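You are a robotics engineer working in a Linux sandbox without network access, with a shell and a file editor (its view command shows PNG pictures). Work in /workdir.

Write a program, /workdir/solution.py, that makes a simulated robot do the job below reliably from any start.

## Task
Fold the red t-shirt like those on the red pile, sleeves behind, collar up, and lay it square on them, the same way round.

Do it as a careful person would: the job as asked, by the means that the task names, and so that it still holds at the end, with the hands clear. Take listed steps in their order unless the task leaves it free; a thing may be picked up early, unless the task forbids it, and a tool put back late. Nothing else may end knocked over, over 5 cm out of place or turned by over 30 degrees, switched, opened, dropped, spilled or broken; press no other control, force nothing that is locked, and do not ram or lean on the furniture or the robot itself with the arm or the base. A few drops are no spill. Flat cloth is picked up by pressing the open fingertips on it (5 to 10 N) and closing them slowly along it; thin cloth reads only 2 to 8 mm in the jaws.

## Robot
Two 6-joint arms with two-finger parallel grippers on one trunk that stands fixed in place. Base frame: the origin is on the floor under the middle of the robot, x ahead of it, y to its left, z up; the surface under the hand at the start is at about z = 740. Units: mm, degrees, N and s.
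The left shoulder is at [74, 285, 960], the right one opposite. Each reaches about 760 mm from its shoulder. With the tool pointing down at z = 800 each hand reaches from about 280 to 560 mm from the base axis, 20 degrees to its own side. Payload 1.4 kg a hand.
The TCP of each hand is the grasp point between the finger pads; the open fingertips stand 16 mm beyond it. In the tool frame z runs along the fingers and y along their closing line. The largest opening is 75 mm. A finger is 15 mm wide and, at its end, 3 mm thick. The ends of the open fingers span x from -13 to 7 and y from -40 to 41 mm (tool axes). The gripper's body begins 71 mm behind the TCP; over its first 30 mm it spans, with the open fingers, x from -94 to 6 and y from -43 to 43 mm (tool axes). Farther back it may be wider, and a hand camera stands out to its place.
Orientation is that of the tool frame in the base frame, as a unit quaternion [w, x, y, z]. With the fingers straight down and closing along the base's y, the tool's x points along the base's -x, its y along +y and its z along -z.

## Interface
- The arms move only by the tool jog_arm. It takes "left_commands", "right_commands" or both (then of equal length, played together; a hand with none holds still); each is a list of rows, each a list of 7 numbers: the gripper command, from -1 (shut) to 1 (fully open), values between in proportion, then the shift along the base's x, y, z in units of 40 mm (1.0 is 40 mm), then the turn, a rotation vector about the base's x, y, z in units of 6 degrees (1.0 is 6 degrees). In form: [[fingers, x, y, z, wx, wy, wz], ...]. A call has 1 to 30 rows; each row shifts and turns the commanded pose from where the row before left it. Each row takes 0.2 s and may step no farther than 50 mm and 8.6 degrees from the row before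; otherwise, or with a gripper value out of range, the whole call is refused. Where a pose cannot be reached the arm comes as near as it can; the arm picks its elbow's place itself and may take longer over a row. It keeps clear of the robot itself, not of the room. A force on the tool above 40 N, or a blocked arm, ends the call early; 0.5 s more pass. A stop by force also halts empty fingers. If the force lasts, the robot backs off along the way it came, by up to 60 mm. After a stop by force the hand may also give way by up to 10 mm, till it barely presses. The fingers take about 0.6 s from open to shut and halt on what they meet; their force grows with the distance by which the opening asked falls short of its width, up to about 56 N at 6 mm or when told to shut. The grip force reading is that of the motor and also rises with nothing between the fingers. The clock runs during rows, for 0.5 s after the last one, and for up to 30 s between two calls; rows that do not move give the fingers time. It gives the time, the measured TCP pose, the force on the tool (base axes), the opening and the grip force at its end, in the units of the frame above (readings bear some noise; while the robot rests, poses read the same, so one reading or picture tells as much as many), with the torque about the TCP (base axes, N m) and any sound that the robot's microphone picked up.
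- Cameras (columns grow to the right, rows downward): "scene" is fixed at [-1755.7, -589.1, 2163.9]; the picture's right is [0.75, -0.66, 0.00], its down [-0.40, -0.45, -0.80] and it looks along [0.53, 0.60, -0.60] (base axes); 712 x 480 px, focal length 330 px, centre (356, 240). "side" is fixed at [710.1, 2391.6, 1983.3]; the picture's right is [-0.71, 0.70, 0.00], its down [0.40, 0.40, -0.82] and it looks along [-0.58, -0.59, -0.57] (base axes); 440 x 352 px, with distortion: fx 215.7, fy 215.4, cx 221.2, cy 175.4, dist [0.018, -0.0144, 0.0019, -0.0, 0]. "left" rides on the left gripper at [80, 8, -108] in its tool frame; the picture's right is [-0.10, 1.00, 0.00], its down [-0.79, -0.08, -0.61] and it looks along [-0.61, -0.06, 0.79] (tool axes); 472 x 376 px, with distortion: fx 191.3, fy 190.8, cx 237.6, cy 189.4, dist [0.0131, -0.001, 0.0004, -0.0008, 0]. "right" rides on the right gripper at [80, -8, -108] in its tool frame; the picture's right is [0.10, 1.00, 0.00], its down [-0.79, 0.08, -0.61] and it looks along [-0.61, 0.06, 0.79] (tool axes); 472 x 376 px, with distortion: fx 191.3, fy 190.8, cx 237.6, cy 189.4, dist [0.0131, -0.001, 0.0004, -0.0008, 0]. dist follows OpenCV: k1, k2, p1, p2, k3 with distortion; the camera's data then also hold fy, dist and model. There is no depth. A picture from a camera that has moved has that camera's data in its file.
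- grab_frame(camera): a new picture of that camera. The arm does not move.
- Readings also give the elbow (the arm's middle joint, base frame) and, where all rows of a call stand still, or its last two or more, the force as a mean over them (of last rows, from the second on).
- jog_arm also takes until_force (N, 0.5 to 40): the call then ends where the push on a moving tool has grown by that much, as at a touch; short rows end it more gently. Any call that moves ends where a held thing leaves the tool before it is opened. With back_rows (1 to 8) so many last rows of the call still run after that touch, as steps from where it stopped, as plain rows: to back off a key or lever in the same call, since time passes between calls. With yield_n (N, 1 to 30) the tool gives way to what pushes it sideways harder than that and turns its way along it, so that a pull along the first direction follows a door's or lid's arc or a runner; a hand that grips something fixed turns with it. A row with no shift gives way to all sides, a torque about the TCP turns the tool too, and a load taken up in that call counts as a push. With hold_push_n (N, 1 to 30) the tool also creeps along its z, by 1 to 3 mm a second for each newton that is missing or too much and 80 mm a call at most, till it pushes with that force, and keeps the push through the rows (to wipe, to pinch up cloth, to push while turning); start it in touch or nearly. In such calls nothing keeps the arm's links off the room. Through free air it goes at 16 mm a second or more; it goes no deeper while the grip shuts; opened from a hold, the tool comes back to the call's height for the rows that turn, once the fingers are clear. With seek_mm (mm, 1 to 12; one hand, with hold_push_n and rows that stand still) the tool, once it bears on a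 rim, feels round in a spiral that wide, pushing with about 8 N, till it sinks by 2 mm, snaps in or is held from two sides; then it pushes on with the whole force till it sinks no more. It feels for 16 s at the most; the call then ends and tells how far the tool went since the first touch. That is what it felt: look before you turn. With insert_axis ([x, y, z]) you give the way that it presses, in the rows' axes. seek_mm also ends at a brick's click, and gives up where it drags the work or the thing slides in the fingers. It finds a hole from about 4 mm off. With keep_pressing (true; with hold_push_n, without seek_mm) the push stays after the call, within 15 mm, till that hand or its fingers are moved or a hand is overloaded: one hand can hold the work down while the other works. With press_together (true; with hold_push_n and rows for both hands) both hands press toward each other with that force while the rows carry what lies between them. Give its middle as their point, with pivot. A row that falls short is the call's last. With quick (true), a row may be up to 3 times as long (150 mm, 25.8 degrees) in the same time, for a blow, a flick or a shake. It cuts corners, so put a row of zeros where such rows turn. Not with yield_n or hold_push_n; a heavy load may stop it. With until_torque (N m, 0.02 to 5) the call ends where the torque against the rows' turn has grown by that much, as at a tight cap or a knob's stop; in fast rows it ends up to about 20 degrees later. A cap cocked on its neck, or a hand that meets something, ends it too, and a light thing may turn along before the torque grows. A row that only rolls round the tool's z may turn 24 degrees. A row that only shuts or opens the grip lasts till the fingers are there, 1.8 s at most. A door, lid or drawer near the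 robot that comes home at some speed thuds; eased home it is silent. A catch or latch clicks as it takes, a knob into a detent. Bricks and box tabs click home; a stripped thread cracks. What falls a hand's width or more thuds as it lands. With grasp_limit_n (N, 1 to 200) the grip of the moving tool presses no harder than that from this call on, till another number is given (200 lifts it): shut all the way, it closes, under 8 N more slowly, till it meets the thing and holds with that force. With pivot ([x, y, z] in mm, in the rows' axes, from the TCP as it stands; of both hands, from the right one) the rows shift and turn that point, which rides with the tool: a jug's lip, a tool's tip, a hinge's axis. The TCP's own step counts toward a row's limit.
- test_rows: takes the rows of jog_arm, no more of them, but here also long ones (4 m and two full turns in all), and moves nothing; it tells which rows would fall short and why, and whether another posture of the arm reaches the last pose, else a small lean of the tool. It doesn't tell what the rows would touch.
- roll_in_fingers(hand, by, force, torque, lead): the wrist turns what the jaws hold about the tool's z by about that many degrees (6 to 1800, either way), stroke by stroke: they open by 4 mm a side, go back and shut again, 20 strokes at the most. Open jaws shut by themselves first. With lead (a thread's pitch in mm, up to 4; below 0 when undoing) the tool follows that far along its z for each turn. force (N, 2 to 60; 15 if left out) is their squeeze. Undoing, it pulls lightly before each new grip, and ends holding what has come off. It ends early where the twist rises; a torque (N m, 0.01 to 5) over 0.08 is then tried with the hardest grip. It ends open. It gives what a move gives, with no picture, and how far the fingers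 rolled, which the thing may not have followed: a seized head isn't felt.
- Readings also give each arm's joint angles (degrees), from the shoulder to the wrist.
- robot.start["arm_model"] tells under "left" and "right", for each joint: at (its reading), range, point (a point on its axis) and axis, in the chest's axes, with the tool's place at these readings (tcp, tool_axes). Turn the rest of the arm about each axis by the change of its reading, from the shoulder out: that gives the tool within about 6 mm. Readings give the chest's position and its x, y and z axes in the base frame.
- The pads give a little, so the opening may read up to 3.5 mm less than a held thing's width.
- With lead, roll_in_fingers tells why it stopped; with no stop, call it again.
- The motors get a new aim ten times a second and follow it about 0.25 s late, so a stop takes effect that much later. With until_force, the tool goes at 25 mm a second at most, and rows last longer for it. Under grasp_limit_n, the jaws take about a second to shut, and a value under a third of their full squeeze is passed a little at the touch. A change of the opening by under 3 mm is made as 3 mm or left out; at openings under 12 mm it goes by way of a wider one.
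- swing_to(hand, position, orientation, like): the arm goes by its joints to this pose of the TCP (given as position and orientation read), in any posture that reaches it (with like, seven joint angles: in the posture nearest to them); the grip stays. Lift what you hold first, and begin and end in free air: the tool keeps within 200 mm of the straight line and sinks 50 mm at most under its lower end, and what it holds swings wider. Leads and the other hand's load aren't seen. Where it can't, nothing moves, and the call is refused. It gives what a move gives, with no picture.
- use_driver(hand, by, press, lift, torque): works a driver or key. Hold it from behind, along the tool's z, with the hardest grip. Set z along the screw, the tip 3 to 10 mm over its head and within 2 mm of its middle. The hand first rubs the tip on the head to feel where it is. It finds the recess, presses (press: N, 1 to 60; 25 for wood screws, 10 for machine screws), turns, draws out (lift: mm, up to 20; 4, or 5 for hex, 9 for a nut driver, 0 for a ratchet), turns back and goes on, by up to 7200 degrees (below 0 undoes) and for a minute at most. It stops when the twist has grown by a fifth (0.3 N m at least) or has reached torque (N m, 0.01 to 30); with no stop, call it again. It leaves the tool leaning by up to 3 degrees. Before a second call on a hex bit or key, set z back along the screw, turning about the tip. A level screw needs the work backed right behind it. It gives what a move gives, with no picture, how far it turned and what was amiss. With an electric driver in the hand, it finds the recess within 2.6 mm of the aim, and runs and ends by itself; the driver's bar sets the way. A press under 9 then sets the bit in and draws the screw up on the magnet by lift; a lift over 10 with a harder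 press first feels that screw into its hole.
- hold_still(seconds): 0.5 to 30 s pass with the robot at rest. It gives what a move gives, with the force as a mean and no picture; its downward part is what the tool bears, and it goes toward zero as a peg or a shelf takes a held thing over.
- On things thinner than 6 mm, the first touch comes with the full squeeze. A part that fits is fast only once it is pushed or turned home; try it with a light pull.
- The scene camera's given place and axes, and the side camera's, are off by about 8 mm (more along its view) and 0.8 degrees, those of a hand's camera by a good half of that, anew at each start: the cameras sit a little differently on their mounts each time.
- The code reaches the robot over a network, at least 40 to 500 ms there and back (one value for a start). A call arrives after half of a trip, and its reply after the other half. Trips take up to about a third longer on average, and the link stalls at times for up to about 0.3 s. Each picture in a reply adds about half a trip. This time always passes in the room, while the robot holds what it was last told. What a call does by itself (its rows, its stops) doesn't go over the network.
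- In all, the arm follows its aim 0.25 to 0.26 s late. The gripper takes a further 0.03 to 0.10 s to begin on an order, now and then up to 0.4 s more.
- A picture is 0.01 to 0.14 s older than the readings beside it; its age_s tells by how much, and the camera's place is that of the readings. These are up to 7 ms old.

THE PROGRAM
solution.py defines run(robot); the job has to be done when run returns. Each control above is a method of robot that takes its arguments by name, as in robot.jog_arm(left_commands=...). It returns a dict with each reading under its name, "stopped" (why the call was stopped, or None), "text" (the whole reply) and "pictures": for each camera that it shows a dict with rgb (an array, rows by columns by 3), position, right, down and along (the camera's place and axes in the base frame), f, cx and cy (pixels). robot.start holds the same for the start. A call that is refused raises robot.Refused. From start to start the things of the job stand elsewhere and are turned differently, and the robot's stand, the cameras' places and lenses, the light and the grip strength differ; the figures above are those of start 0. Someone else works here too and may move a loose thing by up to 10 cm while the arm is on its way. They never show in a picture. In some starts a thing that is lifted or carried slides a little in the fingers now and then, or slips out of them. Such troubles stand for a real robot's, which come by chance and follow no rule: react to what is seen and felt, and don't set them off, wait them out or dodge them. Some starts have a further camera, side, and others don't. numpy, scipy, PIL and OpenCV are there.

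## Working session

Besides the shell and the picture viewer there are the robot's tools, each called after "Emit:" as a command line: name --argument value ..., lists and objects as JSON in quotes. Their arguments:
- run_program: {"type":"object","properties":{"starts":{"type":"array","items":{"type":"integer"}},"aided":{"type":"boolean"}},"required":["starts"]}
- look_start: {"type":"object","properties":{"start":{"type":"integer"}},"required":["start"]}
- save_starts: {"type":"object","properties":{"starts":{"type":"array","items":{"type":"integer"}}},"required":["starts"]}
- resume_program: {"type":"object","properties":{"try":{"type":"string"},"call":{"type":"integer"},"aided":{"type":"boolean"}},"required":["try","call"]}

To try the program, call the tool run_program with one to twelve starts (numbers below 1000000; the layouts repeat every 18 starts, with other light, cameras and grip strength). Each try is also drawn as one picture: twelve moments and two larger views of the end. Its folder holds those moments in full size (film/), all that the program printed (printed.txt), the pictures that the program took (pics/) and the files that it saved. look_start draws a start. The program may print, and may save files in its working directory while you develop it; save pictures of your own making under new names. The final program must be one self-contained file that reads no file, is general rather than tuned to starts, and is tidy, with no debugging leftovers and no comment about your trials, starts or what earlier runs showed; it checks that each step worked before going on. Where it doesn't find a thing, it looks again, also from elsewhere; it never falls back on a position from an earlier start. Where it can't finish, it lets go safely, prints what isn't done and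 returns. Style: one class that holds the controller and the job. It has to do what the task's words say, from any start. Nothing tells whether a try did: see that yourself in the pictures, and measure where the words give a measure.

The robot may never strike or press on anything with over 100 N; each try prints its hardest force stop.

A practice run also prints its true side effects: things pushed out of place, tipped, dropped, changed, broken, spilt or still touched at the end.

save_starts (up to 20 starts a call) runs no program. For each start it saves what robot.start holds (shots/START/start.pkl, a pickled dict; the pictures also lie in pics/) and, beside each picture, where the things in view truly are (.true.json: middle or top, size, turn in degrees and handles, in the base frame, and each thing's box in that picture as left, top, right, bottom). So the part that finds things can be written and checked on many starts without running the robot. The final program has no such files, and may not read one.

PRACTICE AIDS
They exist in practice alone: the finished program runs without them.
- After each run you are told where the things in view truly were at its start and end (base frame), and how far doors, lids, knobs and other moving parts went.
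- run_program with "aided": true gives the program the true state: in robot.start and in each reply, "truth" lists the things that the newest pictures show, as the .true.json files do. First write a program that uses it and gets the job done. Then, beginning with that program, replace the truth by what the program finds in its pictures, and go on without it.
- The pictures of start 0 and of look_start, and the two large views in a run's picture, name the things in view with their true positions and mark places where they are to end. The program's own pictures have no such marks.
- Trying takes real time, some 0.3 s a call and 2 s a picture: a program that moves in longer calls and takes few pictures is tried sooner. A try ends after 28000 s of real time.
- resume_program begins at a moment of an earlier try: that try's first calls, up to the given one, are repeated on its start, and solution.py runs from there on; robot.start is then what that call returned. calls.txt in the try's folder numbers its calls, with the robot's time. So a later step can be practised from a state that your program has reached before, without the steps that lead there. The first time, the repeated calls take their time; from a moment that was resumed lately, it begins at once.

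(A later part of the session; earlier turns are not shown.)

```bash
cd /workdir/dev; cat kin.py model.py quiet.py ctl.py
```

```text
import time,pickle,os
import numpy as np
from scipy.spatial.transform import Rotation as Rot
np.set_printoptions(precision=1,suppress=True,linewidth=160)
H=('left','right'); A=lambda x:np.array(x,float); Z=A([0,0,1.])
def rotm(axis,a):
    x,y,z=axis; c,s=np.cos(a),np.sin(a); C=1-c
    return np.array([[c+x*x*C,x*y*C-z*s,x*z*C+y*s],[y*x*C+z*s,c+y*y*C,y*z*C-x*s],[z*x*C-y*s,z*y*C+x*s,c+z*z*C]])
def rvec(R): return Rot.from_matrix(R).as_rotvec()
def rmat(v):
    a=np.linalg.norm(v); return rotm(v/a,a) if a>1e-9 else np.eye(3)
def cross(a,b): return np.stack([a[:,1]*b[:,2]-a[:,2]*b[:,1],a[:,2]*b[:,0]-a[:,0]*b[:,2],a[:,0]*b[:,1]-a[:,1]*b[:,0]],1)
class Arm:
    K=[0,1,3,4,5,6]
    def __init__(s,m,chest=A([0,0,960])):
        k=s.K
        s.at=np.radians(np.array(m['at'])[k]); r=np.array(m['range'])[k]+[4,-4]; r[2,0]=30; s.rng=np.radians(r)
        s.pt=np.array(m['point'])[k]+chest; a=np.array(m['axis'])[k]; s.ax=a/np.linalg.norm(a,axis=1)[:,None]
        s.tcp=np.array(m['tcp'])+chest; s.R0=Rot.from_matrix(np.array(m['tool_axes']).T).as_matrix()
    def fk(s,q,full=False):
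        R=np.eye(3);t=np.zeros(3);P=[];Ax=[]
        for i in range(6):
            P.append(R@s.pt[i]+t);Ax.append(R@s.ax[i])
            Ri=rotm(s.ax[i],q[i]-s.at[i]); t=t+R@(s.pt[i]-Ri@s.pt[i]); R=R@Ri
        p=R@s.tcp+t; Rt=R@s.R0
        return (p,Rt,np.array(P),np.array(Ax)) if full else (p,Rt)
    def ik(s,p,R,q=None,it=30,w=10):
        q=np.clip(s.at if q is None else q,*s.rng.T)
        for _ in range(it):
            pp,RR,P,Ax=s.fk(q,True)
            e=np.r_[p-pp,w*rvec(R@RR.T)]
            J=np.vstack([cross(Ax,pp-P).T,w*Ax.T]); free=np.ones(6,bool); d=np.zeros(6)
            for _ in range(4):
                Jf=J[:,free]; d[free]=np.linalg.solve(Jf.T@Jf+(20+30*np.linalg.norm(e[:3]))*np.eye(free.sum()),Jf.T@(e-J[:,~free]@d[~free]))
                c=np.clip(q+d,*s.rng.T)-q; hit=np.abs(c-d)>1e-9; d=c
                if not hit.any(): break
                free&=~hit
            q=q+d*min(1,0.4/max(np.abs(d).max(),1e-9))
            if np.abs(d).max()<1e-3: break
        return (q,*s.fk(q))
DOWN=np.diag([-1.,1,-1])
def tool(yaw=0,pitch=0,head=None):
    head=yaw if head is None else head
    h=np.radians(head)
    return rotm([-np.sin(h),np.cos(h),0],-np.radians(pitch))@rotm([0,0,1],np.radians(yaw))@DOWN
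MODEL={'left': {'at': [46.72, 22.18, 0.0, 81.31, 76.2, 90.31, 46.55], 'range': [[-148.0, 173.0], [-88.0, 118.0], [0.0, 0.0], [2.0, 175.0], [-88.0, 88.0], [2.0, 178.0], [-118.0, 118.0]], 'point': [[60.0, 300.0, -40.9], [73.7, 285.4, 0.0], [73.7, 285.4, 0.0], [142.0, 212.8, 244.5], [314.9, 29.2, 245.6], [342.3, 0.2, 171.8], [315.5, 28.9, 136.3]], 'axis': [[0.0, 0.0, -1.0], [0.728, 0.6855, 0.0], [0.0, 0.0, 0.0], [0.728, 0.6855, 0.0], [0.728, 0.6855, 0.0], [0.6855, -0.728, 0.0052], [-0.0076, 0.0001, 1.0]], 'slides': [False, False, False, False, False, False, False], 'tcp': [272.5, 29.1, 5.0], 'tool_axes': [[-1.0, 0.0029, -0.0076], [0.0029, 1.0, 0.0], [0.0076, -0.0001, -1.0]]}, 'right': {'at': [13.78, 10.3, 0.0, 97.01, 72.76, 89.62, 13.87], 'range': [[-148.0, 173.0], [-88.0, 118.0], [0.0, 0.0], [2.0, 175.0], [-88.0, 88.0], [2.0, 178.0], [-118.0, 118.0]], 'point': [[60.0, -300.0, -40.9], [79.4, -295.2, 0.0], [79.4, -295.2, 0.0], [125.3, -284.0, 259.7], [369.8, -224.0, 244.1], [408.1, -214.6, 170.1], [369.6, -223.8, 134.8]], 'axis': [[0.0, 0.0, 1.0], [-0.2382, 0.9712, 0.0], [0.0, 0.0, 0.0], [-0.2382, 0.9712, 0.0], [-0.2382, 0.9712, 0.0], [-0.9712, -0.2382, 0.0012], [-0.0027, 0.0061, -1.0]], 'slides': [False, False, False, False, False, False, False], 'tcp': [325.2, -223.0, 4.0], 'tool_axes': [[-1.0, 0.0016, 0.0028], [0.0016, 1.0, 0.0061], [-0.0027, 0.0061, -1.0]]}}
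import builtins
def print(*a,**k):
    k.pop('flush',None)
    if os.getcwd().startswith('/workdir/runs'):
        with open('log.txt','a') as f: builtins.print(*a,file=f,**k)
    elif a and 'UNREACH' in str(a[0]) or os.environ.get('V'): builtins.print(*a,**k)
def quat2R(q): return Rot.from_quat([q[1],q[2],q[3],q[0]]).as_matrix()
BASE={'left':np.array([60,300.]),'right':np.array([60,-300.])}
def head(h,p): return np.degrees(np.arctan2(p[1]-BASE[h][1],p[0]-BASE[h][0]))
class Short(Exception): pass
class C:
    def __init__(s,robot):
        s.r=robot; s.last=robot.start
        if 'left_position' not in s.last: s.last=robot.hold_still(seconds=0.5)
        s.arm={h:Arm(MODEL[h]) for h in H}
        s.g={h:(s.last[h+'_gripper_width']/37.5-1 if s.last[h+'_gripper_width']>12 else -1) for h in H}
        s.sync()
    def sync(s):
        s.cmd={h:s.pose(h) for h in H}; s.q={h:np.radians(A(s.last[h+'_joint angles'])[Arm.K]) for h in H}
    def pose(s,h): return np.array(s.last[h+'_position']),quat2R(s.last[h+'_orientation'])
    def jog(s,tag='',**kw):
        t0=time.time(); s.last=s.r.jog_arm(**kw); L=s.last
        print(tag,'rt',round(time.time()-t0),'t',L['time'],L['stopped'] or '',*[f"{h[0]} {A(L[h+'_position']).round()} e{(s.pose(h)[0]-s.cmd[h][0]).round()} F{A(L[h+'_force']).round()} w{L[h+'_gripper_width']} g{L[h+'_grasp_force']}".replace('. ',' ').replace('.]',']') for h in H if h+'_commands' in kw],flush=True)
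        extra=[l for l in L['text'].split('\n') if not l.startswith(('time','left_','right_','chest','left joints','right joints'))]
        if extra or L['stopped']:
            print('   NOTE',extra,L['left_joint angles'],L['right_joint angles'],flush=True)
            if L['stopped'] or 'reach' in L['text']: s.sync(); raise Short()
    def orient(s,h,p,R):
        if R is None: return s.cmd[h][1]
        if isinstance(R,tuple): return tool(head(h,p) if R[0] is None else R[0],R[1],head(h,p))
        if np.isscalar(R): return tool(R,0)
        return R
    def plan(s,pts,step=45,turn=8):
        hs=[h for h in H if any(h in t for t in pts)]; rows={h:[] for h in hs}; s.trace=[]
        for t in pts:
            n=t.get('n',1);d={}
            for h in hs:
                p,R,*g=t.get(h,s.cmd[h]); p=s.cmd[h][0] if p is None else A(p)
                q,p1,R1=s.arm[h].ik(p,s.orient(h,p,R),s.q[h]) if h in t else (s.q[h],*s.cmd[h])
                if np.linalg.norm(p1-p)>3: print('   UNREACHABLE',h,p,p1)
                p0,R0=s.cmd[h]; d[h]=(p0,R0,p1-p0,rvec(R1@R0.T),s.g[h],g[0] if g else s.g[h]); s.g[h]=d[h][5]
                n=max(n,int(np.ceil(max(np.linalg.norm(p1-p0)/t.get('step',step),np.degrees(np.linalg.norm(d[h][3]))/turn)-1e-6)))
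            while 1:
                out={};qs={};tr={}
                for h,(p0,R0,dp,dr,g0,g1) in d.items():
                    q=s.q[h];pp,RR=p0,R0;out[h]=[];tr[h]=[]
                    for i in range(1,n+1):
                        if h in t: q,p,R=s.arm[h].ik(p0+dp*i/n,rmat(dr*i/n)@R0,q)
                        else: p,R=pp,RR
                        p=p+[0,0,0.3*(-1)**i*(g0!=g1)]
                        out[h].append([float(np.clip(g0+(g1-g0)*i/n,-1,1)),*((p-pp)/40),*(np.degrees(rvec(R@RR.T))/6)]); pp,RR=p,R; tr[h].append(q)
                    qs[h]=(q,pp,RR)
                o=np.vstack(list(out.values()))
                if np.linalg.norm(o[:,4:],axis=1).max()*6<turn+.5 and np.linalg.norm(o[:,1:4],axis=1).max()*40<t.get('step',step)+4 or n>80: break
                n+=1
            for h in hs: rows[h]+=out[h]; s.q[h]=qs[h][0]; s.cmd[h]=qs[h][1:]
            s.trace+=[{h:(tr[h][i] if h in tr else s.q[h]) for h in H} for i in range(n)]
        return rows
    def path(s,pts,step=45,turn=8,tag='go',**opt):
        rows=s.plan(pts,step,turn); N=len(next(iter(rows.values())))
        for k in range(0,N,30): s.jog(tag,**{h+'_commands':rows[h][k:k+30] for h in rows},**opt)
    def go(s,step=45,turn=8,**t): s.path([t],step,turn)
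    def level(s,h,p,yaw,pitch=0):
        best=None
        hd=head(h,p); yaw=hd if yaw is None else yaw
        for k in np.arange(0,1.01,.25):
            for pit in np.arange(pitch,80,5):
                R=tool(yaw+k*(hd-yaw),pit); tip=p-16*R[:,2]+7*np.sin(np.radians(pit))*Z
                cost=pit+k*abs(hd-yaw)*.7
                if best and cost>=best[0]: break
                if np.hypot(*(p[:2]-BASE[h]))>500+pit*4.2: continue
                q,p1,R1=s.arm[h].ik(tip-14*Z,R,s.q[h])
                if np.linalg.norm(p1-tip+14*Z)<1 and np.linalg.norm(rvec(R1@R.T))<.02: best=(cost,tip,R); break
        return best[1:]
    def pinch(s,w=45,press=14,z=740,look=False,**t):
        g=w/37.5-1; T={h:s.level(h,A([p[0],p[1],z]),*(R if isinstance(R,tuple) else (R,))) for h,(p,R) in t.items()}
        s.path([{h:(p+70*Z,R,g) for h,(p,R) in T.items()}],tag='above')
        if look: s.grab(*T)
        s.path([{h:(p+8*Z,R) for h,(p,R) in T.items()}|{'step':35},{h:(p-press*Z,R) for h,(p,R) in T.items()}|{'n':2},{'n':1},{h:(p-press*Z,R,-1) for h,(p,R) in T.items()}|{'n':6},{'n':2}],tag='pinch')
    def release(s,*hs,up=80,w=30):
        s.path([{h:(*s.cmd[h],w/37.5-1) for h in hs},{'n':2},{h:(s.cmd[h][0]+up*Z,None) for h in hs}],tag='release')
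    def grab(s,*cs):
        for c in cs: r=s.r.grab_frame(camera=c)
        for t in r.get('truth',[]):
            if t['name']=='red t-shirt': s.T=t; print('   truth',str([t['own_corners'],t['neck'],t['lies_open'],t['top_z'],t['corners']]).replace('.0','').replace(',',''),flush=True)
            else: s.P=t if t['centre'][2]>760 else getattr(s,'P',None)
        return r
    def survey(s,y=50):
        s.go(left=([215,y+170,1040],tool(0,8),1),right=([215,y-170,1040],tool(0,8),1)); s.grab('left','right')
        s.go(left=([370,y+200,1090],tool(0,25),1),right=([370,y-200,1090],tool(0,25),1)); s.grab('left','right','scene')
def hang(c):
    c.grab('scene'); k=A(c.T['own_corners']); ax=k[0]-A(c.T['centre']); ax[2]=0; ax/=np.linalg.norm(ax)
    a=k[0]-18*ax+[-5,0,0]; b=k[1]+[-12,5,0]
    c.pinch(left=(a,70),right=(b,None),w=50)
    c.path([dict(left=(a+[0,-20,150],40),right=(b+[-40,-40,150],30)),dict(left=([420,230,1050],0),right=([420,-130,1050],0)),bar([380,80,1450],0,405,(0,100))])
    c.grab('scene')
def bar(cen,ang,w=405,R=0,**kw):
    u=A([-np.sin(np.radians(ang)),np.cos(np.radians(ang)),0]); cen=A(cen)
    return {h:(cen+sg*u*w/2,R) for h,sg in zip(H,(1,-1))}|kw
```

```bash
cd /workdir/dev; cat lib.py push.py e.py
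```

```text
def hang(c):
    c.grab('scene'); k=A(c.T['own_corners']); ax=k[0]-A(c.T['centre']); ax[2]=0; ax/=np.linalg.norm(ax)
    a=k[0]-18*ax+[-5,0,0]; b=k[1]+[-12,5,0]
    c.pinch(left=(a,70),right=(b,None),w=50)
    c.path([dict(left=(a+[0,-20,150],40),right=(b+[-40,-40,150],30)),dict(left=([420,230,1050],0),right=([420,-130,1050],0)),bar([380,80,1450],0,405,(None,100))])
def bar(cen,ang,w=405,R=0,**kw):
    u=A([-np.sin(np.radians(ang)),np.cos(np.radians(ang)),0]); cen=A(cen)
    return {h:(cen+sg*u*w/2,R) for h,sg in zip(H,(1,-1))}|kw
def taut(c,cen,w,R,ang=0):
    u=A([-np.sin(np.radians(ang)),np.cos(np.radians(ang)),0])
    for k in range(9):
        c.path([bar(cen,ang,w+k*14,R=R)],tag='spread')
        if (c.pose('left')[0]-c.cmd['left'][0]-c.pose('right')[0]+c.cmd['right'][0])@u<-11: break
    return (c.pose('left')[0]-c.pose('right')[0])@u

START=int(os.getcwd().split('start')[-1].split('_')[0]) if 'start' in os.getcwd() else int(os.environ.get('S',0))
def run(robot):
    try: job(C(robot))
    except Short: print('SHORT')
def first(c):
    hang(c)
    x0=240
    c.path([bar([x0,80,1450],0,R=(None,100),step=30),{'n':2},bar([x0+5,80,1400],0,R=(None,90),step=25),bar([x0+120,80,1300],0,R=(None,80),step=35),bar([x0+280,80,1180],0,R=(None,70),step=35),bar([700,80,1080],0,R=(None,60),step=35)])
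    c.path([dict(left=(None,None,0.2)),{'n':2},dict(left=([560,300,1130],(0,50)),right=([680,-200,1060],(0,60))),dict(left=([270,80,1040],(-20,10),1))])
def stretch(c,P,w0,ax=A([0,1,0]),step=14):
    for k in range(9):
        c.path([P(w0+k*step)],tag='spread')
        if (c.pose('left')[0]-c.cmd['left'][0]-c.pose('right')[0]+c.cmd['right'][0])@ax<-11: break
    return (c.pose('left')[0]-c.pose('right')[0])@ax
def second(c,yr0):
    c.grab('left')
    nk=A(c.T['neck']) if c.T['lies_open']>.4 else A([230,110,742]); s=nk+[52,-192,0]
    c.pinch(left=(s,0),w=40,look=True)
    def P(x,z,w,pit,**kw): return dict(left=([x,w+yr0,z],(-90,pit)),right=([x,yr0,z],(-75,pit)))|kw
    c.path([dict(left=(s+[30,40,150],-20)),dict(left=([380,200,1100],(-60,40)),right=([480,-220,1150],(-37,55))),P(330,1290,550,65)])
    w=stretch(c,lambda w:P(330,1290,w,65),580)
    c.path([P(235,1290,w,60,step=30),{'n':3},P(235,1205,w,50,step=25),P(340,1110,w,40,step=35),P(560,910,w,35,step=35),P(690,795,w,40,step=35),P(690,772,w,40)])
    letgo(c)
def letgo(c,w=24):
    c.path([{h:(*c.cmd[h],w/37.5-1) for h in H},{'n':2},{h:(c.cmd[h][0]-30*c.cmd[h][1][:,2],None) for h in H}|{'step':20},{h:(c.cmd[h][0]-30*c.cmd[h][1][:,2]+70*Z,None) for h in H}],tag='release')
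def look(c,y=90):
    c.go(left=([300,y+150,1075],tool(0,8),.2),right=([300,y-150,1075],tool(0,8),.2)); c.grab('left','right')
def frame(c,side):
    nk=A(c.T['neck']); k=A(c.T['own_corners'])
    if 'start' not in os.getcwd(): nk=A([{-1:520,1:400,0:400}[side],440,742]); k=A([[nk[0]-222,-210,742],[nk[0]+222,-210,742]])
    d=nk-(k[0] if side<0 else k[1] if side>0 else (k[0]+k[1])/2); a=np.arctan2(d[1],d[0])-side*np.arcsin(222/np.hypot(*d[:2]))
    u=A([np.cos(a),np.sin(a),0]); v=A([u[1],-u[0],0]); nk[2]=740
    print('   frame',nk,np.degrees(a),np.hypot(*d[:2]))
    return nk,u,v,d@u
def piles(c):
    r=c.r.grab_frame(camera='scene'); P=sorted([t for t in r['truth'] if t['name'].startswith('folded')],key=lambda t:-t['centre'][2])
    if len(P)<2:
        r=c.r.grab_frame(camera='right'); P=sorted([t for t in r['truth'] if t['name'].startswith('folded')],key=lambda t:-t['centre'][2])
    print('   pile',[(t['centre'],t['yaw']+90,t['tilt']) for t in P]); return A([*P[0]['centre'][:2],0]),P[0]['yaw']+90
def axes(a): a=np.radians(a); return A([np.cos(a),np.sin(a),0]),A([-np.sin(a),np.cos(a),0])
def edgepose(c,p,a,side):
    # side +1: push toward +v from the right edge
    u,v=axes(a); best=None
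    for fw in range(0,40,4):
        for ln in range(0,25,8):
            cost=fw*3+ln
            if best and cost>=best[0]: break
            R=rotm(v,-np.radians(fw))@rotm(u,-np.radians(ln))@tool(a-90*side)
            w=min(75,max(20,11/max(np.sin(np.radians(fw)),1e-3)))
            tips=A([R@[x,y*w/2,16] for x in (-13,7) for y in (-1,1)])
            t=p-R@[7,0,16]; t[2]=744-tips[:,2].min()
            q,p1,R1=c.arm['right'].ik(t,R,c.q['right'],it=60)
            if np.linalg.norm(p1-t)<1 and np.linalg.norm(rvec(R1@R.T))<(.03 if side>0 else .3): best=(cost,t,R,w,fw,ln)
    return best[1:]
def shove(c,cen,a,side,goal):
    u,v=axes(a); D=goal-cen; dist=np.linalg.norm(D); e=cen-side*143*v-D@u/abs(D@v)*143*u
    t0,R0,w,fw,ln=edgepose(c,e-side*35*v,a,side); print('   lean',w,fw,ln)
    pts=[dict(right=((c.cmd["right"][0]+t0)*[.4,.5,0]+920*Z,tool(-10))),dict(right=(t0+110*Z,R0,w/37.5-1)),dict(right=(t0,R0),step=25)]
    n=int(np.ceil(dist/60))
    for k in range(n+1):
        t,R,*_=edgepose(c,e+D*k/n,a,side); pts.append(dict(right=(t,R),step=20))
    pts+=[{'n':2},dict(right=(t-side*25*v,R),step=15),dict(right=(t-side*25*v+110*Z,R))]
    c.path(pts,tag='shove')
def lay(c,near,a,z0,w,Lh=375,yw=-77):
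    u,v=axes(a); B=lambda d,z,pit,**kw: bar(near+d*u+(z0+z)*Z,a,w,(a+yw,pit),**kw)
    c.path([B(Lh+10,Lh+45,72),{'n':3}]); c.grab('scene','side')
    c.path([B(Lh+5,Lh+5,70,step=20),B(170,180,38,step=30),B(35,52,25,step=30),B(5,32,22,step=15)])
    letgo(c)
def job(c):
    if 'start' not in os.getcwd(): look(c,70)
    m=A([410,30,740]); u=A([0,1,0.]); v=A([1,0,0.])
    c.pinch(left=(m-120*v,12),right=(m+120*v,15),w=40,look=True)
    c.path([dict(left=(m-120*v+120*Z,(12,10)),right=(m+120*v+120*Z,(15,20))),bar([m[0]+20,m[1]+40,1000],85,240,(8,30)),bar([m[0]+40,m[1]+40,1160],70,240,(-7,50)),bar([520,130,1160],35,240,(-42,60)),bar([580,190,1160],0,240,(-77,70))])
    w=stretch(c,lambda w:bar([580,190,1160],0,w,(-77,70)),244,step=7)
    lay(c,A([240,190,0]),0,740,w)
    c.go(left=([300,330,1075],tool(0,8),.2),right=([300,50,1075],tool(0,8),.2)); c.grab('left','right')
    c0,a0=piles(c)
    shove(c,c0,a0,1,A([450,-135,0])); c1,a1=piles(c)
    if 'start' not in os.getcwd(): c1=A([450,-135,0])
    c.go(right=([300,-100,1075],tool(0,8),.2)); c.grab('right')
    c.pinch(left=([256,310],-85),right=([256,70],-65),w=36,look=True)
    c.path([bar([300,190,900],0,240,(-85,25)),bar([480,170,1150],0,240,(-85,60)),bar([520,100,1200],0,240,(-85,65))])
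    w=stretch(c,lambda w:bar([520,100,1200],0,w,(-85,65)),244,step=7)
    u,v=axes(a1); lay(c,c1-186*u+12*u,a1,779,w,365,-85)
    c.go(left=([300,130,1075],tool(0,8),.2),right=([300,-150,1075],tool(0,8),.2)); c.grab('left','right','scene')
    c.go(left=([300,330,1075],tool(0,8),.2))
    c1,a1=piles(c)
    if 'start' not in os.getcwd(): c1=A([450,-135,0])
    shove(c,c1,a1,-1,c0); piles(c)
    c.go(right=([270,c0[1],1075],tool(0,8),.2)); c.grab('right','scene')
```

```bash
cd /workdir/dev; cat ba.py ba2.py vis.py fake.py
```

```text
import sys,pickle,time
from vis import *
from kin import *
def skew(v): return np.array([[0,-v[2],v[1]],[v[2],0,-v[0]],[-v[1],v[0],0]])
def moved(c,xi):
    R=rmat(xi[:3]); return c|{k:R@A(c[k]) for k in('right','down','along')}|{'position':A(c['position'])+xi[3:]}
def layers(c):
    L=np.log(c['rgb'].astype('f4')+6); S=cv2.GaussianBlur(L,(0,0),1)
    a=S[...,0]-S[...,1]; b=S[...,1]-S[...,2]; g=L.mean(2)
    red=a>.55
    cand=(~red)&(b>.17)&(S.mean(2)>4.3)
    a0,b0,g0=np.median(a[cand]),np.median(b[cand]),np.median(g[cand])
    wood=(np.abs(a-a0)<.11)&(np.abs(b-b0)<.15)&(S.mean(2)>g0-.55)
    near=cv2.dilate(red.astype('u1'),np.ones((7,7)))>0
    known=wood|red|(near&(S.mean(2)>g0-1)&(a>a0-.05))
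    return np.dstack([np.clip((a-.3)/.5,0,1),g,cv2.erode(wood.astype('u1'),np.ones((3,3))),known]).astype('f4')
def solve(pics,B,prior,stages=((8,24,0,4),(6,12,0,4),(4,6,.3,4),(3,3,1,5),(2.5,2,1,4)),verbose=True,th=None):
    N=len(pics); Ls=[layers(c) for c in pics]; th=np.zeros(B.shape[2]) if th is None else th.copy(); Bf=B.reshape(N*6,-1)
    for res,sig,tex,its in stages:
        xs=np.arange(860,230,-res); ys=np.arange(600,-700,-res); X=np.stack(np.broadcast_arrays(xs[:,None],ys[None],740.),-1)
        blur=lambda im,s:cv2.GaussianBlur(im,(0,0),s/res)
        for it in range(its):
            I=[];W=[];D=[]
            for c,L,b in zip(pics,Ls,B):
                c=moved(c,b@th); r=(X-c['position']).astype('f4'); d=np.linalg.norm(r,axis=2)
                def samp(z):
                    u,v=proj(c,X+z*Z); return cv2.remap(L,(u-.5).astype('f4'),(v-.5).astype('f4'),cv2.INTER_LINEAR)
                o=samp(0); o2=samp(7)
                q=np.clip(-r[...,2]/d*(400/d)**2,0,1)
                k=blur(o2[...,3],sig); f0=blur(o2[...,0]*o2[...,3],sig)/(k+1e-3); w0=q*np.clip(k*5-4,0,1)
                m=(o[...,2]>.99).astype('f4'); k1=blur(m,sig); k2=blur(m,sig*4)
                f1=blur(o[...,1]*m,sig)/(k1+1e-3)-blur(o[...,1]*m,sig*4)/(k2+1e-3); w1=q*np.clip(k1*5-4,0,1)*tex
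                I.append([f0/.12,f1/.012]); W.append([w0*(1 if not tex else .15),w1]); D.append(r)
            I=np.array(I,'f4');W=np.array(W,'f4'); Hh=np.zeros((6*N,6*N)); gg=np.zeros(6*N); rep=[]
            for ch in range(2 if tex else 1):
                i,w=I[:,ch],W[:,ch]; M=(i*w).sum(0)/(w.sum(0)+1e-6); e=i-M; rep.append(np.sqrt((w*e*e).sum()/w.sum()))
                w=w/(1+e*e); S=w.sum(0)+1e-6; M=(i*w).sum(0)/S; e=i-M
                gi=np.gradient(i,-res,axis=(1,2)); gx,gy=[(g*w).sum(0)/S for g in gi]
                sel=((w>.02).sum(0)>1)&(np.hypot(gx,gy)>.01); gx=gx[sel];gy=gy[sel]; G=[]
                for n in range(N):
                    r=D[n][sel]; g=np.stack([gx,gy,-(gx*r[:,0]+gy*r[:,1])/r[:,2]],1); J=-np.hstack([cross(r,g),g]); wj=J*w[n][sel][:,None]
                    k=(res/sig)**2/12
                    Hh[6*n:6*n+6,6*n:6*n+6]+=k*wj.T@J; gg[6*n:6*n+6]+=k*wj.T@e[n][sel]; G.append(wj)
                G=np.hstack(G).astype('f8'); Hh-=k*G.T@(G/S[sel][:,None])
            step=-np.linalg.solve(Bf.T@Hh@Bf+np.diag(prior**-2.),Bf.T@gg+th/prior**2); th+=step*1.3
        if verbose: s=(Bf@step).reshape(N,6); print(res,sig,np.round(rep,3).tolist(),'step',round(np.degrees(np.abs(s[:,:3]).max()),3),round(np.abs(s[:,3:]).max(),2),flush=True)
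    return th,I,W
def jointmodel(model,h,c,q,nsag=1):
    arm=Arm(model[h]); q=np.radians(A(q)[Arm.K]); p,R,P,Ax=arm.fk(q,True); C=A(c['position'])
    J=np.vstack([Ax.T,cross(Ax,C-P).T])
    com=[(P[1]+P[2])/2,(P[2]+P[3])/2,P[4],p-R[:,2]*110]; ms=[1.2,1.,.5,.8]; first=[1,2,4,5]
    tq=A([sum(m*np.cross(cc-P[j],-Z)@Ax[j] for m,cc,f in zip(ms,com,first) if f>=j) for j in range(6)])*.0098
    mount=np.block([[R,np.zeros((3,3))],[np.zeros((3,3)),R]])
    return J,tq,mount
if __name__=='__main__':
    model,d=pickle.load(open(f'/workdir/runs/016_start{sys.argv[1]}/cal.pkl','rb')); d=[x for k,x in enumerate(d) if k not in(4,5,8,9)]
    N=len(d); B=np.zeros((N,6,36+6*N)); pr=np.r_[np.tile(np.r_[np.radians([1.5,1.5,1.5,2,2,2]),np.radians([.2,.2,.3,1,1,1]),np.radians([.4]*3),[3]*3],2),np.tile(np.r_[np.radians([.5]*3),[3]*3],N)]
    for n,(h,c,q,*_) in enumerate(d):
        J,tq,mount=jointmodel(model,h,c,q); o=18*(h=='right'); B[n,:,o:o+18]=np.hstack([J,J*tq,mount]); B[n,:,36+6*n:42+6*n]=np.eye(6)
    t=time.time(); th,I,W=solve([x[1] for x in d],B,pr); print(time.time()-t)
    np.set_printoptions(precision=2)
    for o in(0,18): print('off',np.degrees(th[o:o+6]),'sag',np.degrees(th[o+6:o+12]),'mount',np.degrees(th[o+12:o+15]),th[o+15:o+18])
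    for n in list(range(0,N,2))+list(range(1,N,2)):
        x=B[n]@th; r=th[36+6*n:42+6*n]; print(d[n][0][0],A(d[n][3]).round(),np.degrees(x[:3]),x[3:].round(1),'res',np.degrees(r[:3]),r[3:].round(1))
    pickle.dump((d,[B[n]@th for n in range(N)]),open(f'/tmp/ba{sys.argv[1]}.pkl','wb'))
    M=[(I[:,k]*W[:,k]).sum(0)/(W[:,k].sum(0)+1e-6) for k in(0,1)]
    im=np.dstack([np.clip(128+M[1]*40+M[0]*12,0,255)]+[np.clip(128+M[1]*40-M[0]*10,0,255)]*2).astype('u1'); im=cv2.resize(im,None,fx=2.5,fy=2.5,interpolation=cv2.INTER_CUBIC)
    for t in d[1][5]:
        if 'neck' in t:
            for p in t['own_corners']+[t['neck']]: cv2.circle(im,(int(600-p[1]+1),int(860-p[0]+1)),3,(0,0,255),-1)
    cv2.imwrite('/workdir/v/a.png',im[...,::-1])
from ba import *
S=sys.argv[1]
model,d0=pickle.load(open(f'/workdir/runs/016_start{S}/cal.pkl','rb'))
def fit(idx,stages):
    d=[d0[2*k+j] for k in idx for j in(0,1)]; N=len(d); n1=24
    B=np.zeros((N,6,2*n1+6*N)); pr=np.r_[np.tile(np.r_[np.radians([1.2,.7,.7,1.5,1.2,2]),np.radians([.01,.05,.1,.5,.5,.5]),np.radians([.01,.1,.1,.4,.4,.4]),np.radians([.3]*3),[2.5]*3],2),np.tile(np.r_[np.radians([.15]*3),[1]*3],N)]
    def blk(h,c,q): J,tq,mount=jointmodel(model,h,c,q); return np.hstack([J,J*tq,J*np.tanh(tq/.08),mount])
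    for n,(h,c,q,*_) in enumerate(d):
        o=n1*(h=='right'); B[n,:,o:o+n1]=blk(h,c,q); B[n,:,2*n1+6*n:2*n1+6+6*n]=np.eye(6)
    t=time.time(); th,I,W=solve([x[1] for x in d],B,pr,stages,verbose=False); print('time',round(time.time()-t,1))
    np.set_printoptions(precision=2)
    for o in(0,n1): print('off',np.degrees(th[o:o+6]),'sag',np.degrees(th[o+7:o+12]),'lash',np.degrees(th[o+13:o+18]),'mount',np.degrees(th[o+18:o+21]),th[o+21:o+24].round(1))
    r=th[2*n1:].reshape(N,6); print('res',np.degrees(r[:,:3]).std(0),r[:,3:].std(0))
    out=[]
    for h,c,q,p,*_ in d0:
        o=n1*(h=='right'); J,tq,_=jointmodel(model,h,c|{'position':p},q); out.append(J@(th[o:o+6]+th[o+6:o+12]*tq+th[o+12:o+18]*np.tanh(tq/.08)))
    return A(out),d,[B[n]@th for n in range(N)]
full,d,x=fit([0,1,3,5,6,7,8,9,10,11,12,13],((8,24,0,3),(6,12,0,3),(4,6,.3,4),(3,3,1,5)))
pickle.dump((d,x),open(f'/tmp/ba{S}.pkl','wb'))
sub,*_=fit([0,3,5,8,11,12],((10,24,0,3),(6,12,0,3),(4,6,.3,3),(3,3,1,4)))
np.set_printoptions(precision=1)
print('tcp err',full[[12,13,16,17,24,25],3:].tolist().__repr__()[:0],full[[12,13,16,17,24,25],3:].ravel()); print('sub-full',np.abs(sub-full)[:,3:].max(0),(sub-full)[:,3:].mean(0),np.degrees(np.abs(sub-full)[:,:3].max(0)))
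import numpy as np,cv2,pickle,json,glob,os
def proj(c,P):
    d=P-np.array(c['position']); x=d@np.array(c['right']);y=d@np.array(c['down']);z=d@np.array(c['along'])
    bad=z<1; z=np.where(bad,1,z); x=x/z;y=y/z
    k=c.get('dist',[0]*5); r2=np.minimum(x*x+y*y,4); f=1+k[0]*r2+k[1]*r2*r2+k[4]*r2**3
    xd=x*f+2*k[2]*x*y+k[3]*(r2+2*x*x); yd=y*f+k[2]*(r2+2*y*y)+2*k[3]*x*y
    u=c['cx']+c['f']*xd; v=c['cy']+c.get('fy',c['f'])*yd
    return np.where(bad,-1e4,u),np.where(bad,-1e4,v)
def ortho(c,z=740,res=2.,X=(0,1000),Y=(-900,900)):
    xs=np.arange(X[1],X[0],-res);ys=np.arange(Y[1],Y[0],-res)
    P=np.stack(np.broadcast_arrays(xs[:,None],ys[None,:],z),-1).astype(float)
    u,v=proj(c,P)
    im=cv2.remap(c['rgb'],(u-.5).astype('f4'),(v-.5).astype('f4'),cv2.INTER_LINEAR)
    return im
def grid(im,res=2.,X=(0,1000),Y=(-900,900)):
    im=im.copy()
    for x in range(int(np.ceil(X[0]/100)*100),X[1],100):
        for y in range(int(np.ceil(Y[0]/100)*100),Y[1],100):
            p=(int((Y[1]-y)/res),int((X[1]-x)/res)); cv2.circle(im,p,1 if y else 2,(0,0,255),-1)
            if y==0: cv2.putText(im,str(x),p,0,.3,(0,0,255))
            if x==int(np.ceil(X[0]/100)*100)+100: cv2.putText(im,str(y),p,0,.3,(0,0,255))
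    return im
def load(path):
    c=json.load(open(path.replace('.png','.json'))); c['rgb']=cv2.imread(path)[...,::-1].copy(); return c
def sheet(ims,cols,path,labels=None):
    h=max(i.shape[0] for i in ims);w=max(i.shape[1] for i in ims); rows=-(-len(ims)//cols)
    g=np.zeros((rows*h,cols*w,3),'u1')
    for k,i in enumerate(ims):
        if i.ndim==2: i=np.dstack([i]*3)
        i=np.ascontiguousarray(i).copy()
        if labels: cv2.putText(i,str(labels[k]),(4,16),0,.55,(0,0,0),3);cv2.putText(i,str(labels[k]),(4,16),0,.55,(255,255,0),1)
        g[k//cols*h:k//cols*h+i.shape[0],k%cols*w:k%cols*w+i.shape[1]]=i
    cv2.imwrite(path,g[...,::-1])
# offline dry run: follows the rows exactly and reports clearances
import sys,pickle,json
src=open('/workdir/solution.py').read(); G={}; exec(src,G); globals().update({k:v for k,v in G.items() if k not in('__name__','print')})
def segd(p,q,r,s):
    t=np.linspace(0,1,9)[:,None]; a=p+(q-p)*t; b=r+(s-r)*t
    return np.linalg.norm(a[:,None]-b[None],axis=2).min()
def caps(arm,q):
    p,R,P,Ax=arm.fk(q,True)
    return [(P[0],P[1],45),(P[1],P[2],42),(P[2],P[3],42),(P[3],p+R@A([-44,0,-150]),45),(p+R@A([-44,0,-150]),p+R@A([-44,0,-85]),50),(p+R@A([-30,0,-70]),p,22),(p+R@A([0,0,-130]),p+R@A([80,0,-115]),28)]
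def clear(arms,q):
    c={h:caps(arms[h],q[h]) for h in H}
    aa=min(segd(a,b,u,v)-r-t for a,b,r in c['left'] for u,v,t in c['right'])
    bd=1e9;tb=1e9
    for h in H:
        for a,b,r in c[h][2:]:
            P=a+(b-a)*np.linspace(0,1,5)[:,None]
            bd=min(bd,np.linalg.norm(P-np.clip(P,[-100,-420,830],[110,420,900]),axis=1).min()-r)
        for a,b,r in (c[h][4],c[h][6]): tb=min(tb,min(a[2],b[2])-r-740)
    return aa,bd,tb
class Fake:
    def __init__(s,n):
        s.start=pickle.load(open(f'/workdir/shots/{n}/start.pkl','rb')); s.L=dict(s.start); s.t=0
        s.truth=json.load(open(f'/workdir/shots/{n}/pics/000_scene.true.json'))['things']
        s.arms={h:Arm(s.start['arm_model'][h]) for h in H}; s.q={h:s.arms[h].at for h in H}
    def jog_arm(s,**kw):
        L=s.L=dict(s.L); worst=A([1e9]*3); n=len(kw.get('left_commands',kw.get('right_commands'))); lim=3 if kw.get('quick') else 1
        for i in range(n):
            for h in H:
                if h+'_commands' not in kw: continue
                r=A(kw[h+'_commands'][i]); assert np.linalg.norm(r[1:4])*40<=50*lim and np.linalg.norm(r[4:])*6<=8.6*lim,r
                p=A(L[h+'_position'])+40*r[1:4]; R=rmat(np.radians(6*r[4:]))@quat2R(L[h+'_orientation'])
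                L[h+'_position']=list(p); L[h+'_orientation']=list(Rot.from_matrix(R).as_quat()[[3,0,1,2]]); L[h+'_gripper_width']=round((r[0]+1)*37.5,1)
                s.q[h]=s.arms[h].ik(p,R,s.q[h])[0]
            worst=np.minimum(worst,clear(s.arms,s.q))
        s.t+=n*.2+.5; L['time']=round(s.t,1); L['text']=''; print(f'[{n}: {worst[0]:.0f} {worst[1]:.0f} {worst[2]:.0f}]',end=' ')
        return L
    def grab_frame(s,camera): return {'truth':s.truth,'pictures':{}}
    def hold_still(s,seconds): return s.L
if __name__=='__main__':
    for n in sys.argv[1:]: print('\n== start',n); G['run'](Fake(int(n)))
```

```bash
cd /workdir/dev; cat e13.py tv.py looks.py last.py ov.py; ls ../runs/018_start8 ../runs/018_start8/pics ../runs/010_start3/pics; cat ../runs/018_start8/log.txt | cut -c1-220; cat ../runs/010_start3/log.txt | cut -c1-220
```

```text
def job(c):
    c.grab('scene'); p=getattr(c,'P',None) or {'centre':[0,-450],'yaw':-90}; a=np.radians(p['yaw']+90); yr0=max(-250,p['centre'][1]+143*np.cos(a)+186*abs(np.sin(a))+50)
    first(c); second(c,yr0); look(c,yr0+320)
    # near fold
    nk,u,v,L=frame(c,-1); sh=nk-140*v-40*u; hm=nk-140*v-(L-16)*u
    c.pinch(left=(sh,90),right=(hm,90),w=40,look=True)
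    def P(x,z,w,pit,**kw): return dict(left=([x,w+yr0,z],(90,pit)),right=([x,yr0,z],(90,pit)))|kw
    w=L-56
    c.path([P(sh[0]+40,900,w-10,10),P(600,1230,w-10,70)])
    w=stretch(c,lambda w:P(600,1230,w,70),w,step=10); c.grab('scene')
    c.path([P(635,1200,w,70,step=25),P(635,1125,w,60,step=25),P(420,915,w,35,step=35),P(290,785,w,28,step=30),P(265,767,w,28,step=15)])
    letgo(c); look(c,yr0+320)
    # far fold
    nk,u,v,L=frame(c,1); sh=nk+140*v-40*u; hm=nk+140*v-(L-16)*u
    c.pinch(left=(sh,90),right=(hm,90),w=40,look=True)
    def Q(dx,z,pit,e=6,**kw): return dict(left=(sh+dx*v+e*u+(z-740)*Z,(90,pit)),right=(hm+dx*v-e*u+(z-740)*Z,(90,pit)))|kw
    c.path([Q(-30,860,10,0),Q(-120,970,10),Q(-205,1010,10),{'n':2}]); c.grab('scene')
    c.path([Q(-200,975,10,step=25),Q(-30,800,0,step=30),Q(0,768,0,step=15)])
    letgo(c); look(c,yr0+320)
    # length fold
    nk,u,v,L=frame(c,0); m=nk-345*u
    c.pinch(left=(m-120*v,(0,20)),right=(m+122*v,0),w=40,look=True)
    c.path([dict(left=(m-122*v+200*Z,(0,30)),right=(m+122*v+200*Z,(0,25))),bar([m[0]+20,m[1],1140],75,244,(-15,50)),bar([520,30,1150],35,244,(-55,60)),bar([610,30,1150],0,244,(-90,70))])
    w=stretch(c,lambda w:bar([610,30,1150],0,w,(-90,70)),246,step=8); c.grab('scene','side')
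    c.path([bar([610,30,1110],0,w,(-90,65),step=25),bar([420,30,915],0,w,(-90,35),step=35),bar([290,30,790],0,w,(-90,28),step=30),bar([265,30,772],0,w,(-90,28),step=15)])
    letgo(c); look(c,30); c.grab('scene')
import sys
from vis import *
# tv.py DIR name... : raw pictures beside their top views
d='/workdir/runs/'+sys.argv[1]; ims=[];lab=[]
for n in sys.argv[2:]:
    f=glob.glob(f'{d}/pics/{n}*.png')[0]; c=load(f); cam=f[:-4].split('_')[-1]
    if cam in('left','right'):
        y=int(c['position'][1]); kw=dict(res=1.3,X=(190,790),Y=(y-350,y+350)); ims.append(grid(ortho(c,755,**kw),**kw))
    else:
        u,v=proj(c,np.array([450,50,900.])); r=70 if cam=='scene' else 45; u=int(u);v=int(v); ims.append(cv2.resize(c['rgb'][max(v-r,0):v+r,max(u-r,0):u+r],(460,460),interpolation=cv2.INTER_CUBIC))
    lab.append(os.path.basename(f))
sheet(ims,min(len(ims),3),'/workdir/v/a.png',lab)
import sys
from vis import *
# top views of the high hand pictures of each try of a run
cams=sys.argv[2].split(',') if len(sys.argv)>2 else ['left']
ims=[];lab=[];n=0
for r in sys.argv[1].split(','):
  for d in sorted(glob.glob(f'/workdir/runs/{int(r):03d}_*')):
    k=0
    for f in sorted(glob.glob(d+'/pics/*.png'))[4:]:
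        c=json.load(open(f[:-4]+'.json'))
        if f[:-4].split('_')[-1] in cams and 1150<c['position'][2]<1190 and abs(c['position'][0]-207)<15:
            kw=dict(res=1.9,X=(150,850),Y=(-350,550)); ims.append(grid(ortho(load(f),748,**kw),**kw)); lab.append(d[14:]+' '+os.path.basename(f)[:-4]); k+=1
    n=max(n,k)
sheet(ims,4,'/workdir/v/a.png',lab)
import sys
from vis import *
# raw hand pictures [lo:hi] (from the end) of each try of a run
lo,hi=int(sys.argv[2]),int(sys.argv[3]) or None; k=float(sys.argv[4]) if len(sys.argv)>4 else 1
ims=[];lab=[]
for r in sys.argv[1].split(','):
  for d in sorted(glob.glob(f'/workdir/runs/{int(r):03d}_*')):
    for f in [f for f in sorted(glob.glob(d+'/pics/*.png')) if 'left' in f or 'right' in f][lo:hi]:
        ims.append(cv2.resize(load(f)['rgb'][:270],None,fx=k,fy=k,interpolation=cv2.INTER_CUBIC)); lab.append(d[14:]+' '+os.path.basename(f)[:-4])
sheet(ims,int(4/k),'/workdir/v/a.png',lab)
import sys
from vis import *
# top views of the last N hand pictures of each try of a run
N=int(sys.argv[2]) if len(sys.argv)>2 else 4
ims=[];lab=[]
for d in sorted(glob.glob(f'/workdir/runs/{int(sys.argv[1]):03d}_*')):
    fs=[f for f in sorted(glob.glob(d+'/pics/*.png')) if 'left' in f or 'right' in f][-N:]
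    for f in fs:
        kw=dict(res=2.5,X=(50,950),Y=(-550,650)); ims.append(grid(ortho(load(f),**kw),**kw)); lab.append(d[-8:]+' '+os.path.basename(f)[:-4])
sheet(ims,4,'/workdir/v/a.png',lab)
../runs/010_start3/pics:
000_left.json
000_left.png
000_right.json
000_right.png
000_scene.json
000_scene.png
000_side.json
000_side.png
001_scene.json
001_scene.png
010_left.json
010_left.png
013_left.json
013_left.png
023_scene.json
023_scene.png
024_side.json
024_side.png
031_left.json
031_left.png
032_right.json
032_right.png
034_left.json
034_left.png
035_right.json
035_right.png
036_scene.json
036_scene.png

../runs/018_start8:
calls.txt
film
film.png
log.txt
pics
printed.txt
solution.py

../runs/018_start8/pics:
064_right.json
064_right.png
067_left.json
067_left.png
068_right.json
068_right.png
078_scene.json
078_scene.png
079_side.json
079_side.png
084_left.json
084_left.png
085_right.json
085_right.png
086_scene.json
086_scene.png
087_right.json
087_right.png
above rt 3 t 130.2  l [289  32 831] e[-1  2  4] F[-2  1  1] w40.0 g0.1 r [524  32 830] e[-1  3  2] F[ 1  1 -0] w39.2 g0.1
   truth [[[353 -261 746] [497 -267 742] [374 269 762] [438 271 741]] [396 384 753] 0.53 779 [[280 -260 751] [548 -265 742] [545 372 754] [270 359 750]]]
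pinch rt 36 t 135.3  l [293  24 758] e[ 3 -6 15] F[0 1 5] w2.2 g54.4 r [530  37 762] e[ 5  9 18] F[1 2 4] w2.2 g57.3
go rt 58 t 141.1  l [ 578  308 1154] e[-2 -2 -6] F[-5 -1 -4] w2.2 g54.5 r [ 581   71 1147] e[  1   1 -13] F[-2 -0 -3] w2.2 g56.7
spread rt 6 t 141.9  l [ 578  310 1154] e[-2 -2 -7] F[-1 -1 -1] w2.2 g54.8 r [ 580   71 1148] e[ -0   3 -13] F[3 1 0] w2.2 g57.0
spread rt 6 t 142.8  l [ 579  312 1156] e[-1 -4 -4] F[-1 -0 -1] w2.2 g54.3 r [ 579   69 1148] e[ -1   4 -12] F[ 2  2 -0] w2.2 g57.1
spread rt 7 t 143.7  l [ 579  314 1155] e[-1 -5 -5] F[-1  0 -1] w2.2 g54.6 r [ 578   66 1148] e[ -2   5 -12] F[3 2 1] w2.2 g56.9
spread rt 7 t 144.5  l [ 579  316 1156] e[-1 -6 -4] F[ 1 -1  2] w2.2 g54.8 r [ 578   63 1148] e[ -2   6 -12] F[5 2 1] w2.2 g57.2
go rt 13 t 146.2  l [ 623  312 1155] e[-2 -4 -5] F[-2  0 -1] w2.2 g54.6 r [ 621   67 1154] e[-4  3 -6] F[-2 -0 -2] w2.2 g57.1
   truth [[[641 349 820] [591 146 853] [631 76 844] [647 332 824]] [705 157 744] 0.15 1154 [[702 23 847] [733 323 832] [621 362 831] [515 91 796]]]
go rt 51 t 152.2  l [253 314 777] e[ 8 -3  5] F[-1 -0  0] w2.2 g54.9 r [250  71 781] e[5 7 9] F[ 2  0 -0] w2.2 g57.0
release rt 25 t 154.8  l [233 314 870] e[-1 -1 -0] F[-1 -1 -0] w24.1 g0.2 r [242  52 869] e[-1  0 -1] F[-0 -0 -2] w24.1 g0.0
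go rt 6 t 158.1  l [ 300  331 1077] e[-0  1  2] F[-1 -0 -0] w46.1 g0.1 r [ 299   50 1078] e[-1  1  3] F[-2 -2 -2] w46.1 g0.1
   truth [[[516 363 745] [474 145 744] [538 81 741] [538 332 741]] [658 190 769] 0.4 796 [[255 65 760] [578 2 754] [560 392 756] [246 326 756]]]
   pile []
   truth [[[357 395 743] [524 67 742] [534 -62 741] [470 -138 741]] [263 -197 746] 0.32 799 [[536 -128 755] [367 403 747] [316 389 753] [274 -241 755]]]
above rt 3 t 2.6  l [354 378 826] e[0 1 1] F[-3 -2  0] w49.9 g0.1 r [508  66 830] e[ 1 -2  2] F[-7 -6 -1] w49.9 g0.0
pinch rt 48 t 7.3  l [354 377 756] e[ 1  0 13] F[-1  1 10] w4.0 g43.6 r [514  77 764] e[ 7  9 20] F[-0  0  4] w2.2 g51.4
go rt 60 t 12.7  l [ 383  281 1443] e[ 3 -1 -7] F[ 2 -2  5] w4.0 g42.9 r [ 383 -122 1442] e[ 3  0 -8] F[-2 -1 -6] w2.2 g52.2
go rt 54 t 19.3  l [ 701  282 1075] e[ 1 -1 -5] F[-8  1 -4] w4.0 g43.5 r [ 699 -116 1078] e[-1  6 -2] F[0 0 0] w2.2 g52.0
go rt 42 t 23.4  l [ 270   80 1042] e[-0  0  2] F[ 4 -2  4] w74.6 g0.1 r [ 679 -197 1050] e[ -1   3 -10] F[4 0 1] w2.2 g51.4
   truth [[[866 38 745] [699 -202 1035] [292 -119 764] [442 262 741]] [241 125 742] 0.67 1047 [[708 -200 1028] [876 45 742] [348 323 754] [209 54 742]]]
above rt 14 t 25.1  l [266  83 826] e[3 3 0] F[ 2 -3 -0] w39.8 g0.0
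   truth [[[866 38 745] [699 -202 1035] [292 -119 764] [442 262 741]] [241 125 742] 0.67 1047 [[708 -200 1028] [876 45 742] [348 323 754] [209 54 742]]]
pinch rt 36 t 29.1  l [266  75 758] e[ 3 -5 16] F[-1  2 12] w2.2 g48.7
go rt 46 t 33.6  l [ 330  361 1214] e[ 0  1 -6] F[ 2 -2  4] w2.2 g49.0 r [ 332 -195 1323] e[ 2  5 -7] F[0 0 0] w2.2 g51.9
spread rt 8 t 34.3  l [ 329  374 1214] e[-1 -1 -7] F[-0 -2 -3] w2.2 g49.9 r [ 332 -195 1323] e[ 2  5 -7] F[-1 -0 -0] w2.2 g52.1
spread rt 6 t 35.1  l [ 330  387 1214] e[ 0 -2 -6] F[-1 -2 -4] w2.2 g49.1 r [ 331 -196 1324] e[ 1  4 -6] F[0 1 1] w2.2 g51.6
spread rt 7 t 35.9  l [ 331  402 1214] e[ 1 -1 -6] F[ 0 -2  1] w2.2 g49.4 r [ 331 -196 1324] e[ 1  4 -6] F[0 1 0] w2.2 g51.9
spread rt 7 t 36.7  l [ 331  413 1213] e[ 1 -4 -7] F[-1 -1 -0] w2.2 g49.4 r [ 331 -196 1324] e[ 1  4 -6] F[-0  2 -0] w2.2 g51.6
spread rt 7 t 37.4  l [ 330  425 1213] e[ 0 -6 -7] F[-2 -3 -5] w2.2 g49.3 r [ 331 -196 1324] e[ 1  4 -6] F[ 1  2 -1] w2.2 g51.8
spread rt 7 t 38.2  l [ 330  438 1213] e[ 0 -7 -7] F[-1 -2 -1] w2.2 g48.6 r [ 331 -196 1324] e[ 1  4 -6] F[-0  2 -0] w2.2 g51.9
   truth [[[391 -109 871] [352 -191 1318] [288 223 993] [365 383 853]] [335 446 1183] 0.2 1330 [[322 -190 1301] [360 -191 1302] [362 453 1212] [320 453 1185]]]
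go rt 56 t 45.2  l [594 433 797] e[-6 -1 25] F[-7 -2  0] w2.2 g48.8 r [ 686 -192  816] e[-24   8  44] F[-10  -1   0] w2.2 g51.7
go rt 10 t 46.2  l [603 434 775] e[ 3 -0  3] F[ 4 -1  0] w2.2 g49.2 r [ 709 -192  774] e[-1  8  2] F[-8  0  2] w2.2 g51.8
release rt 14 t 48.0  l [603 433 848] e[ 3 -0 -4] F[ 0 -0 -2] w30.1 g0.0 r [ 711 -198  844] e[ 1  2 -7] F[-3 -1 -2] w30.1 g0.0
go rt 6 t 51.2  l [ 217  221 1036] e[ 2  1 -4] F[-1 -1 -3] w75.0 g0.0 r [ 219 -117 1038] e[ 4  3 -2] F[2 1 1] w75.0 g0.0
   truth [[[295 -120 742] [721 -193 748] [405 213 767] [278 378 747]] [591 438 751] 0.65 795 [[281 -119 742] [728 -195 759] [640 435 756] [284 390 749]]]
go rt 1 t 52.8  l [ 369  253 1089] e[-1  3 -1] F[-4  0 -4] w75.0 g0.0 r [ 373 -150 1086] e[ 3 -0 -4] F[-4 -2 -6] w75.0 g0.1
   truth [[[295 -120 742] [721 -193 748] [405 213 767] [278 378 747]] [591 438 751] 0.65 795 [[281 -119 742] [728 -195 759] [640 435 756] [284 390 749]]]
```

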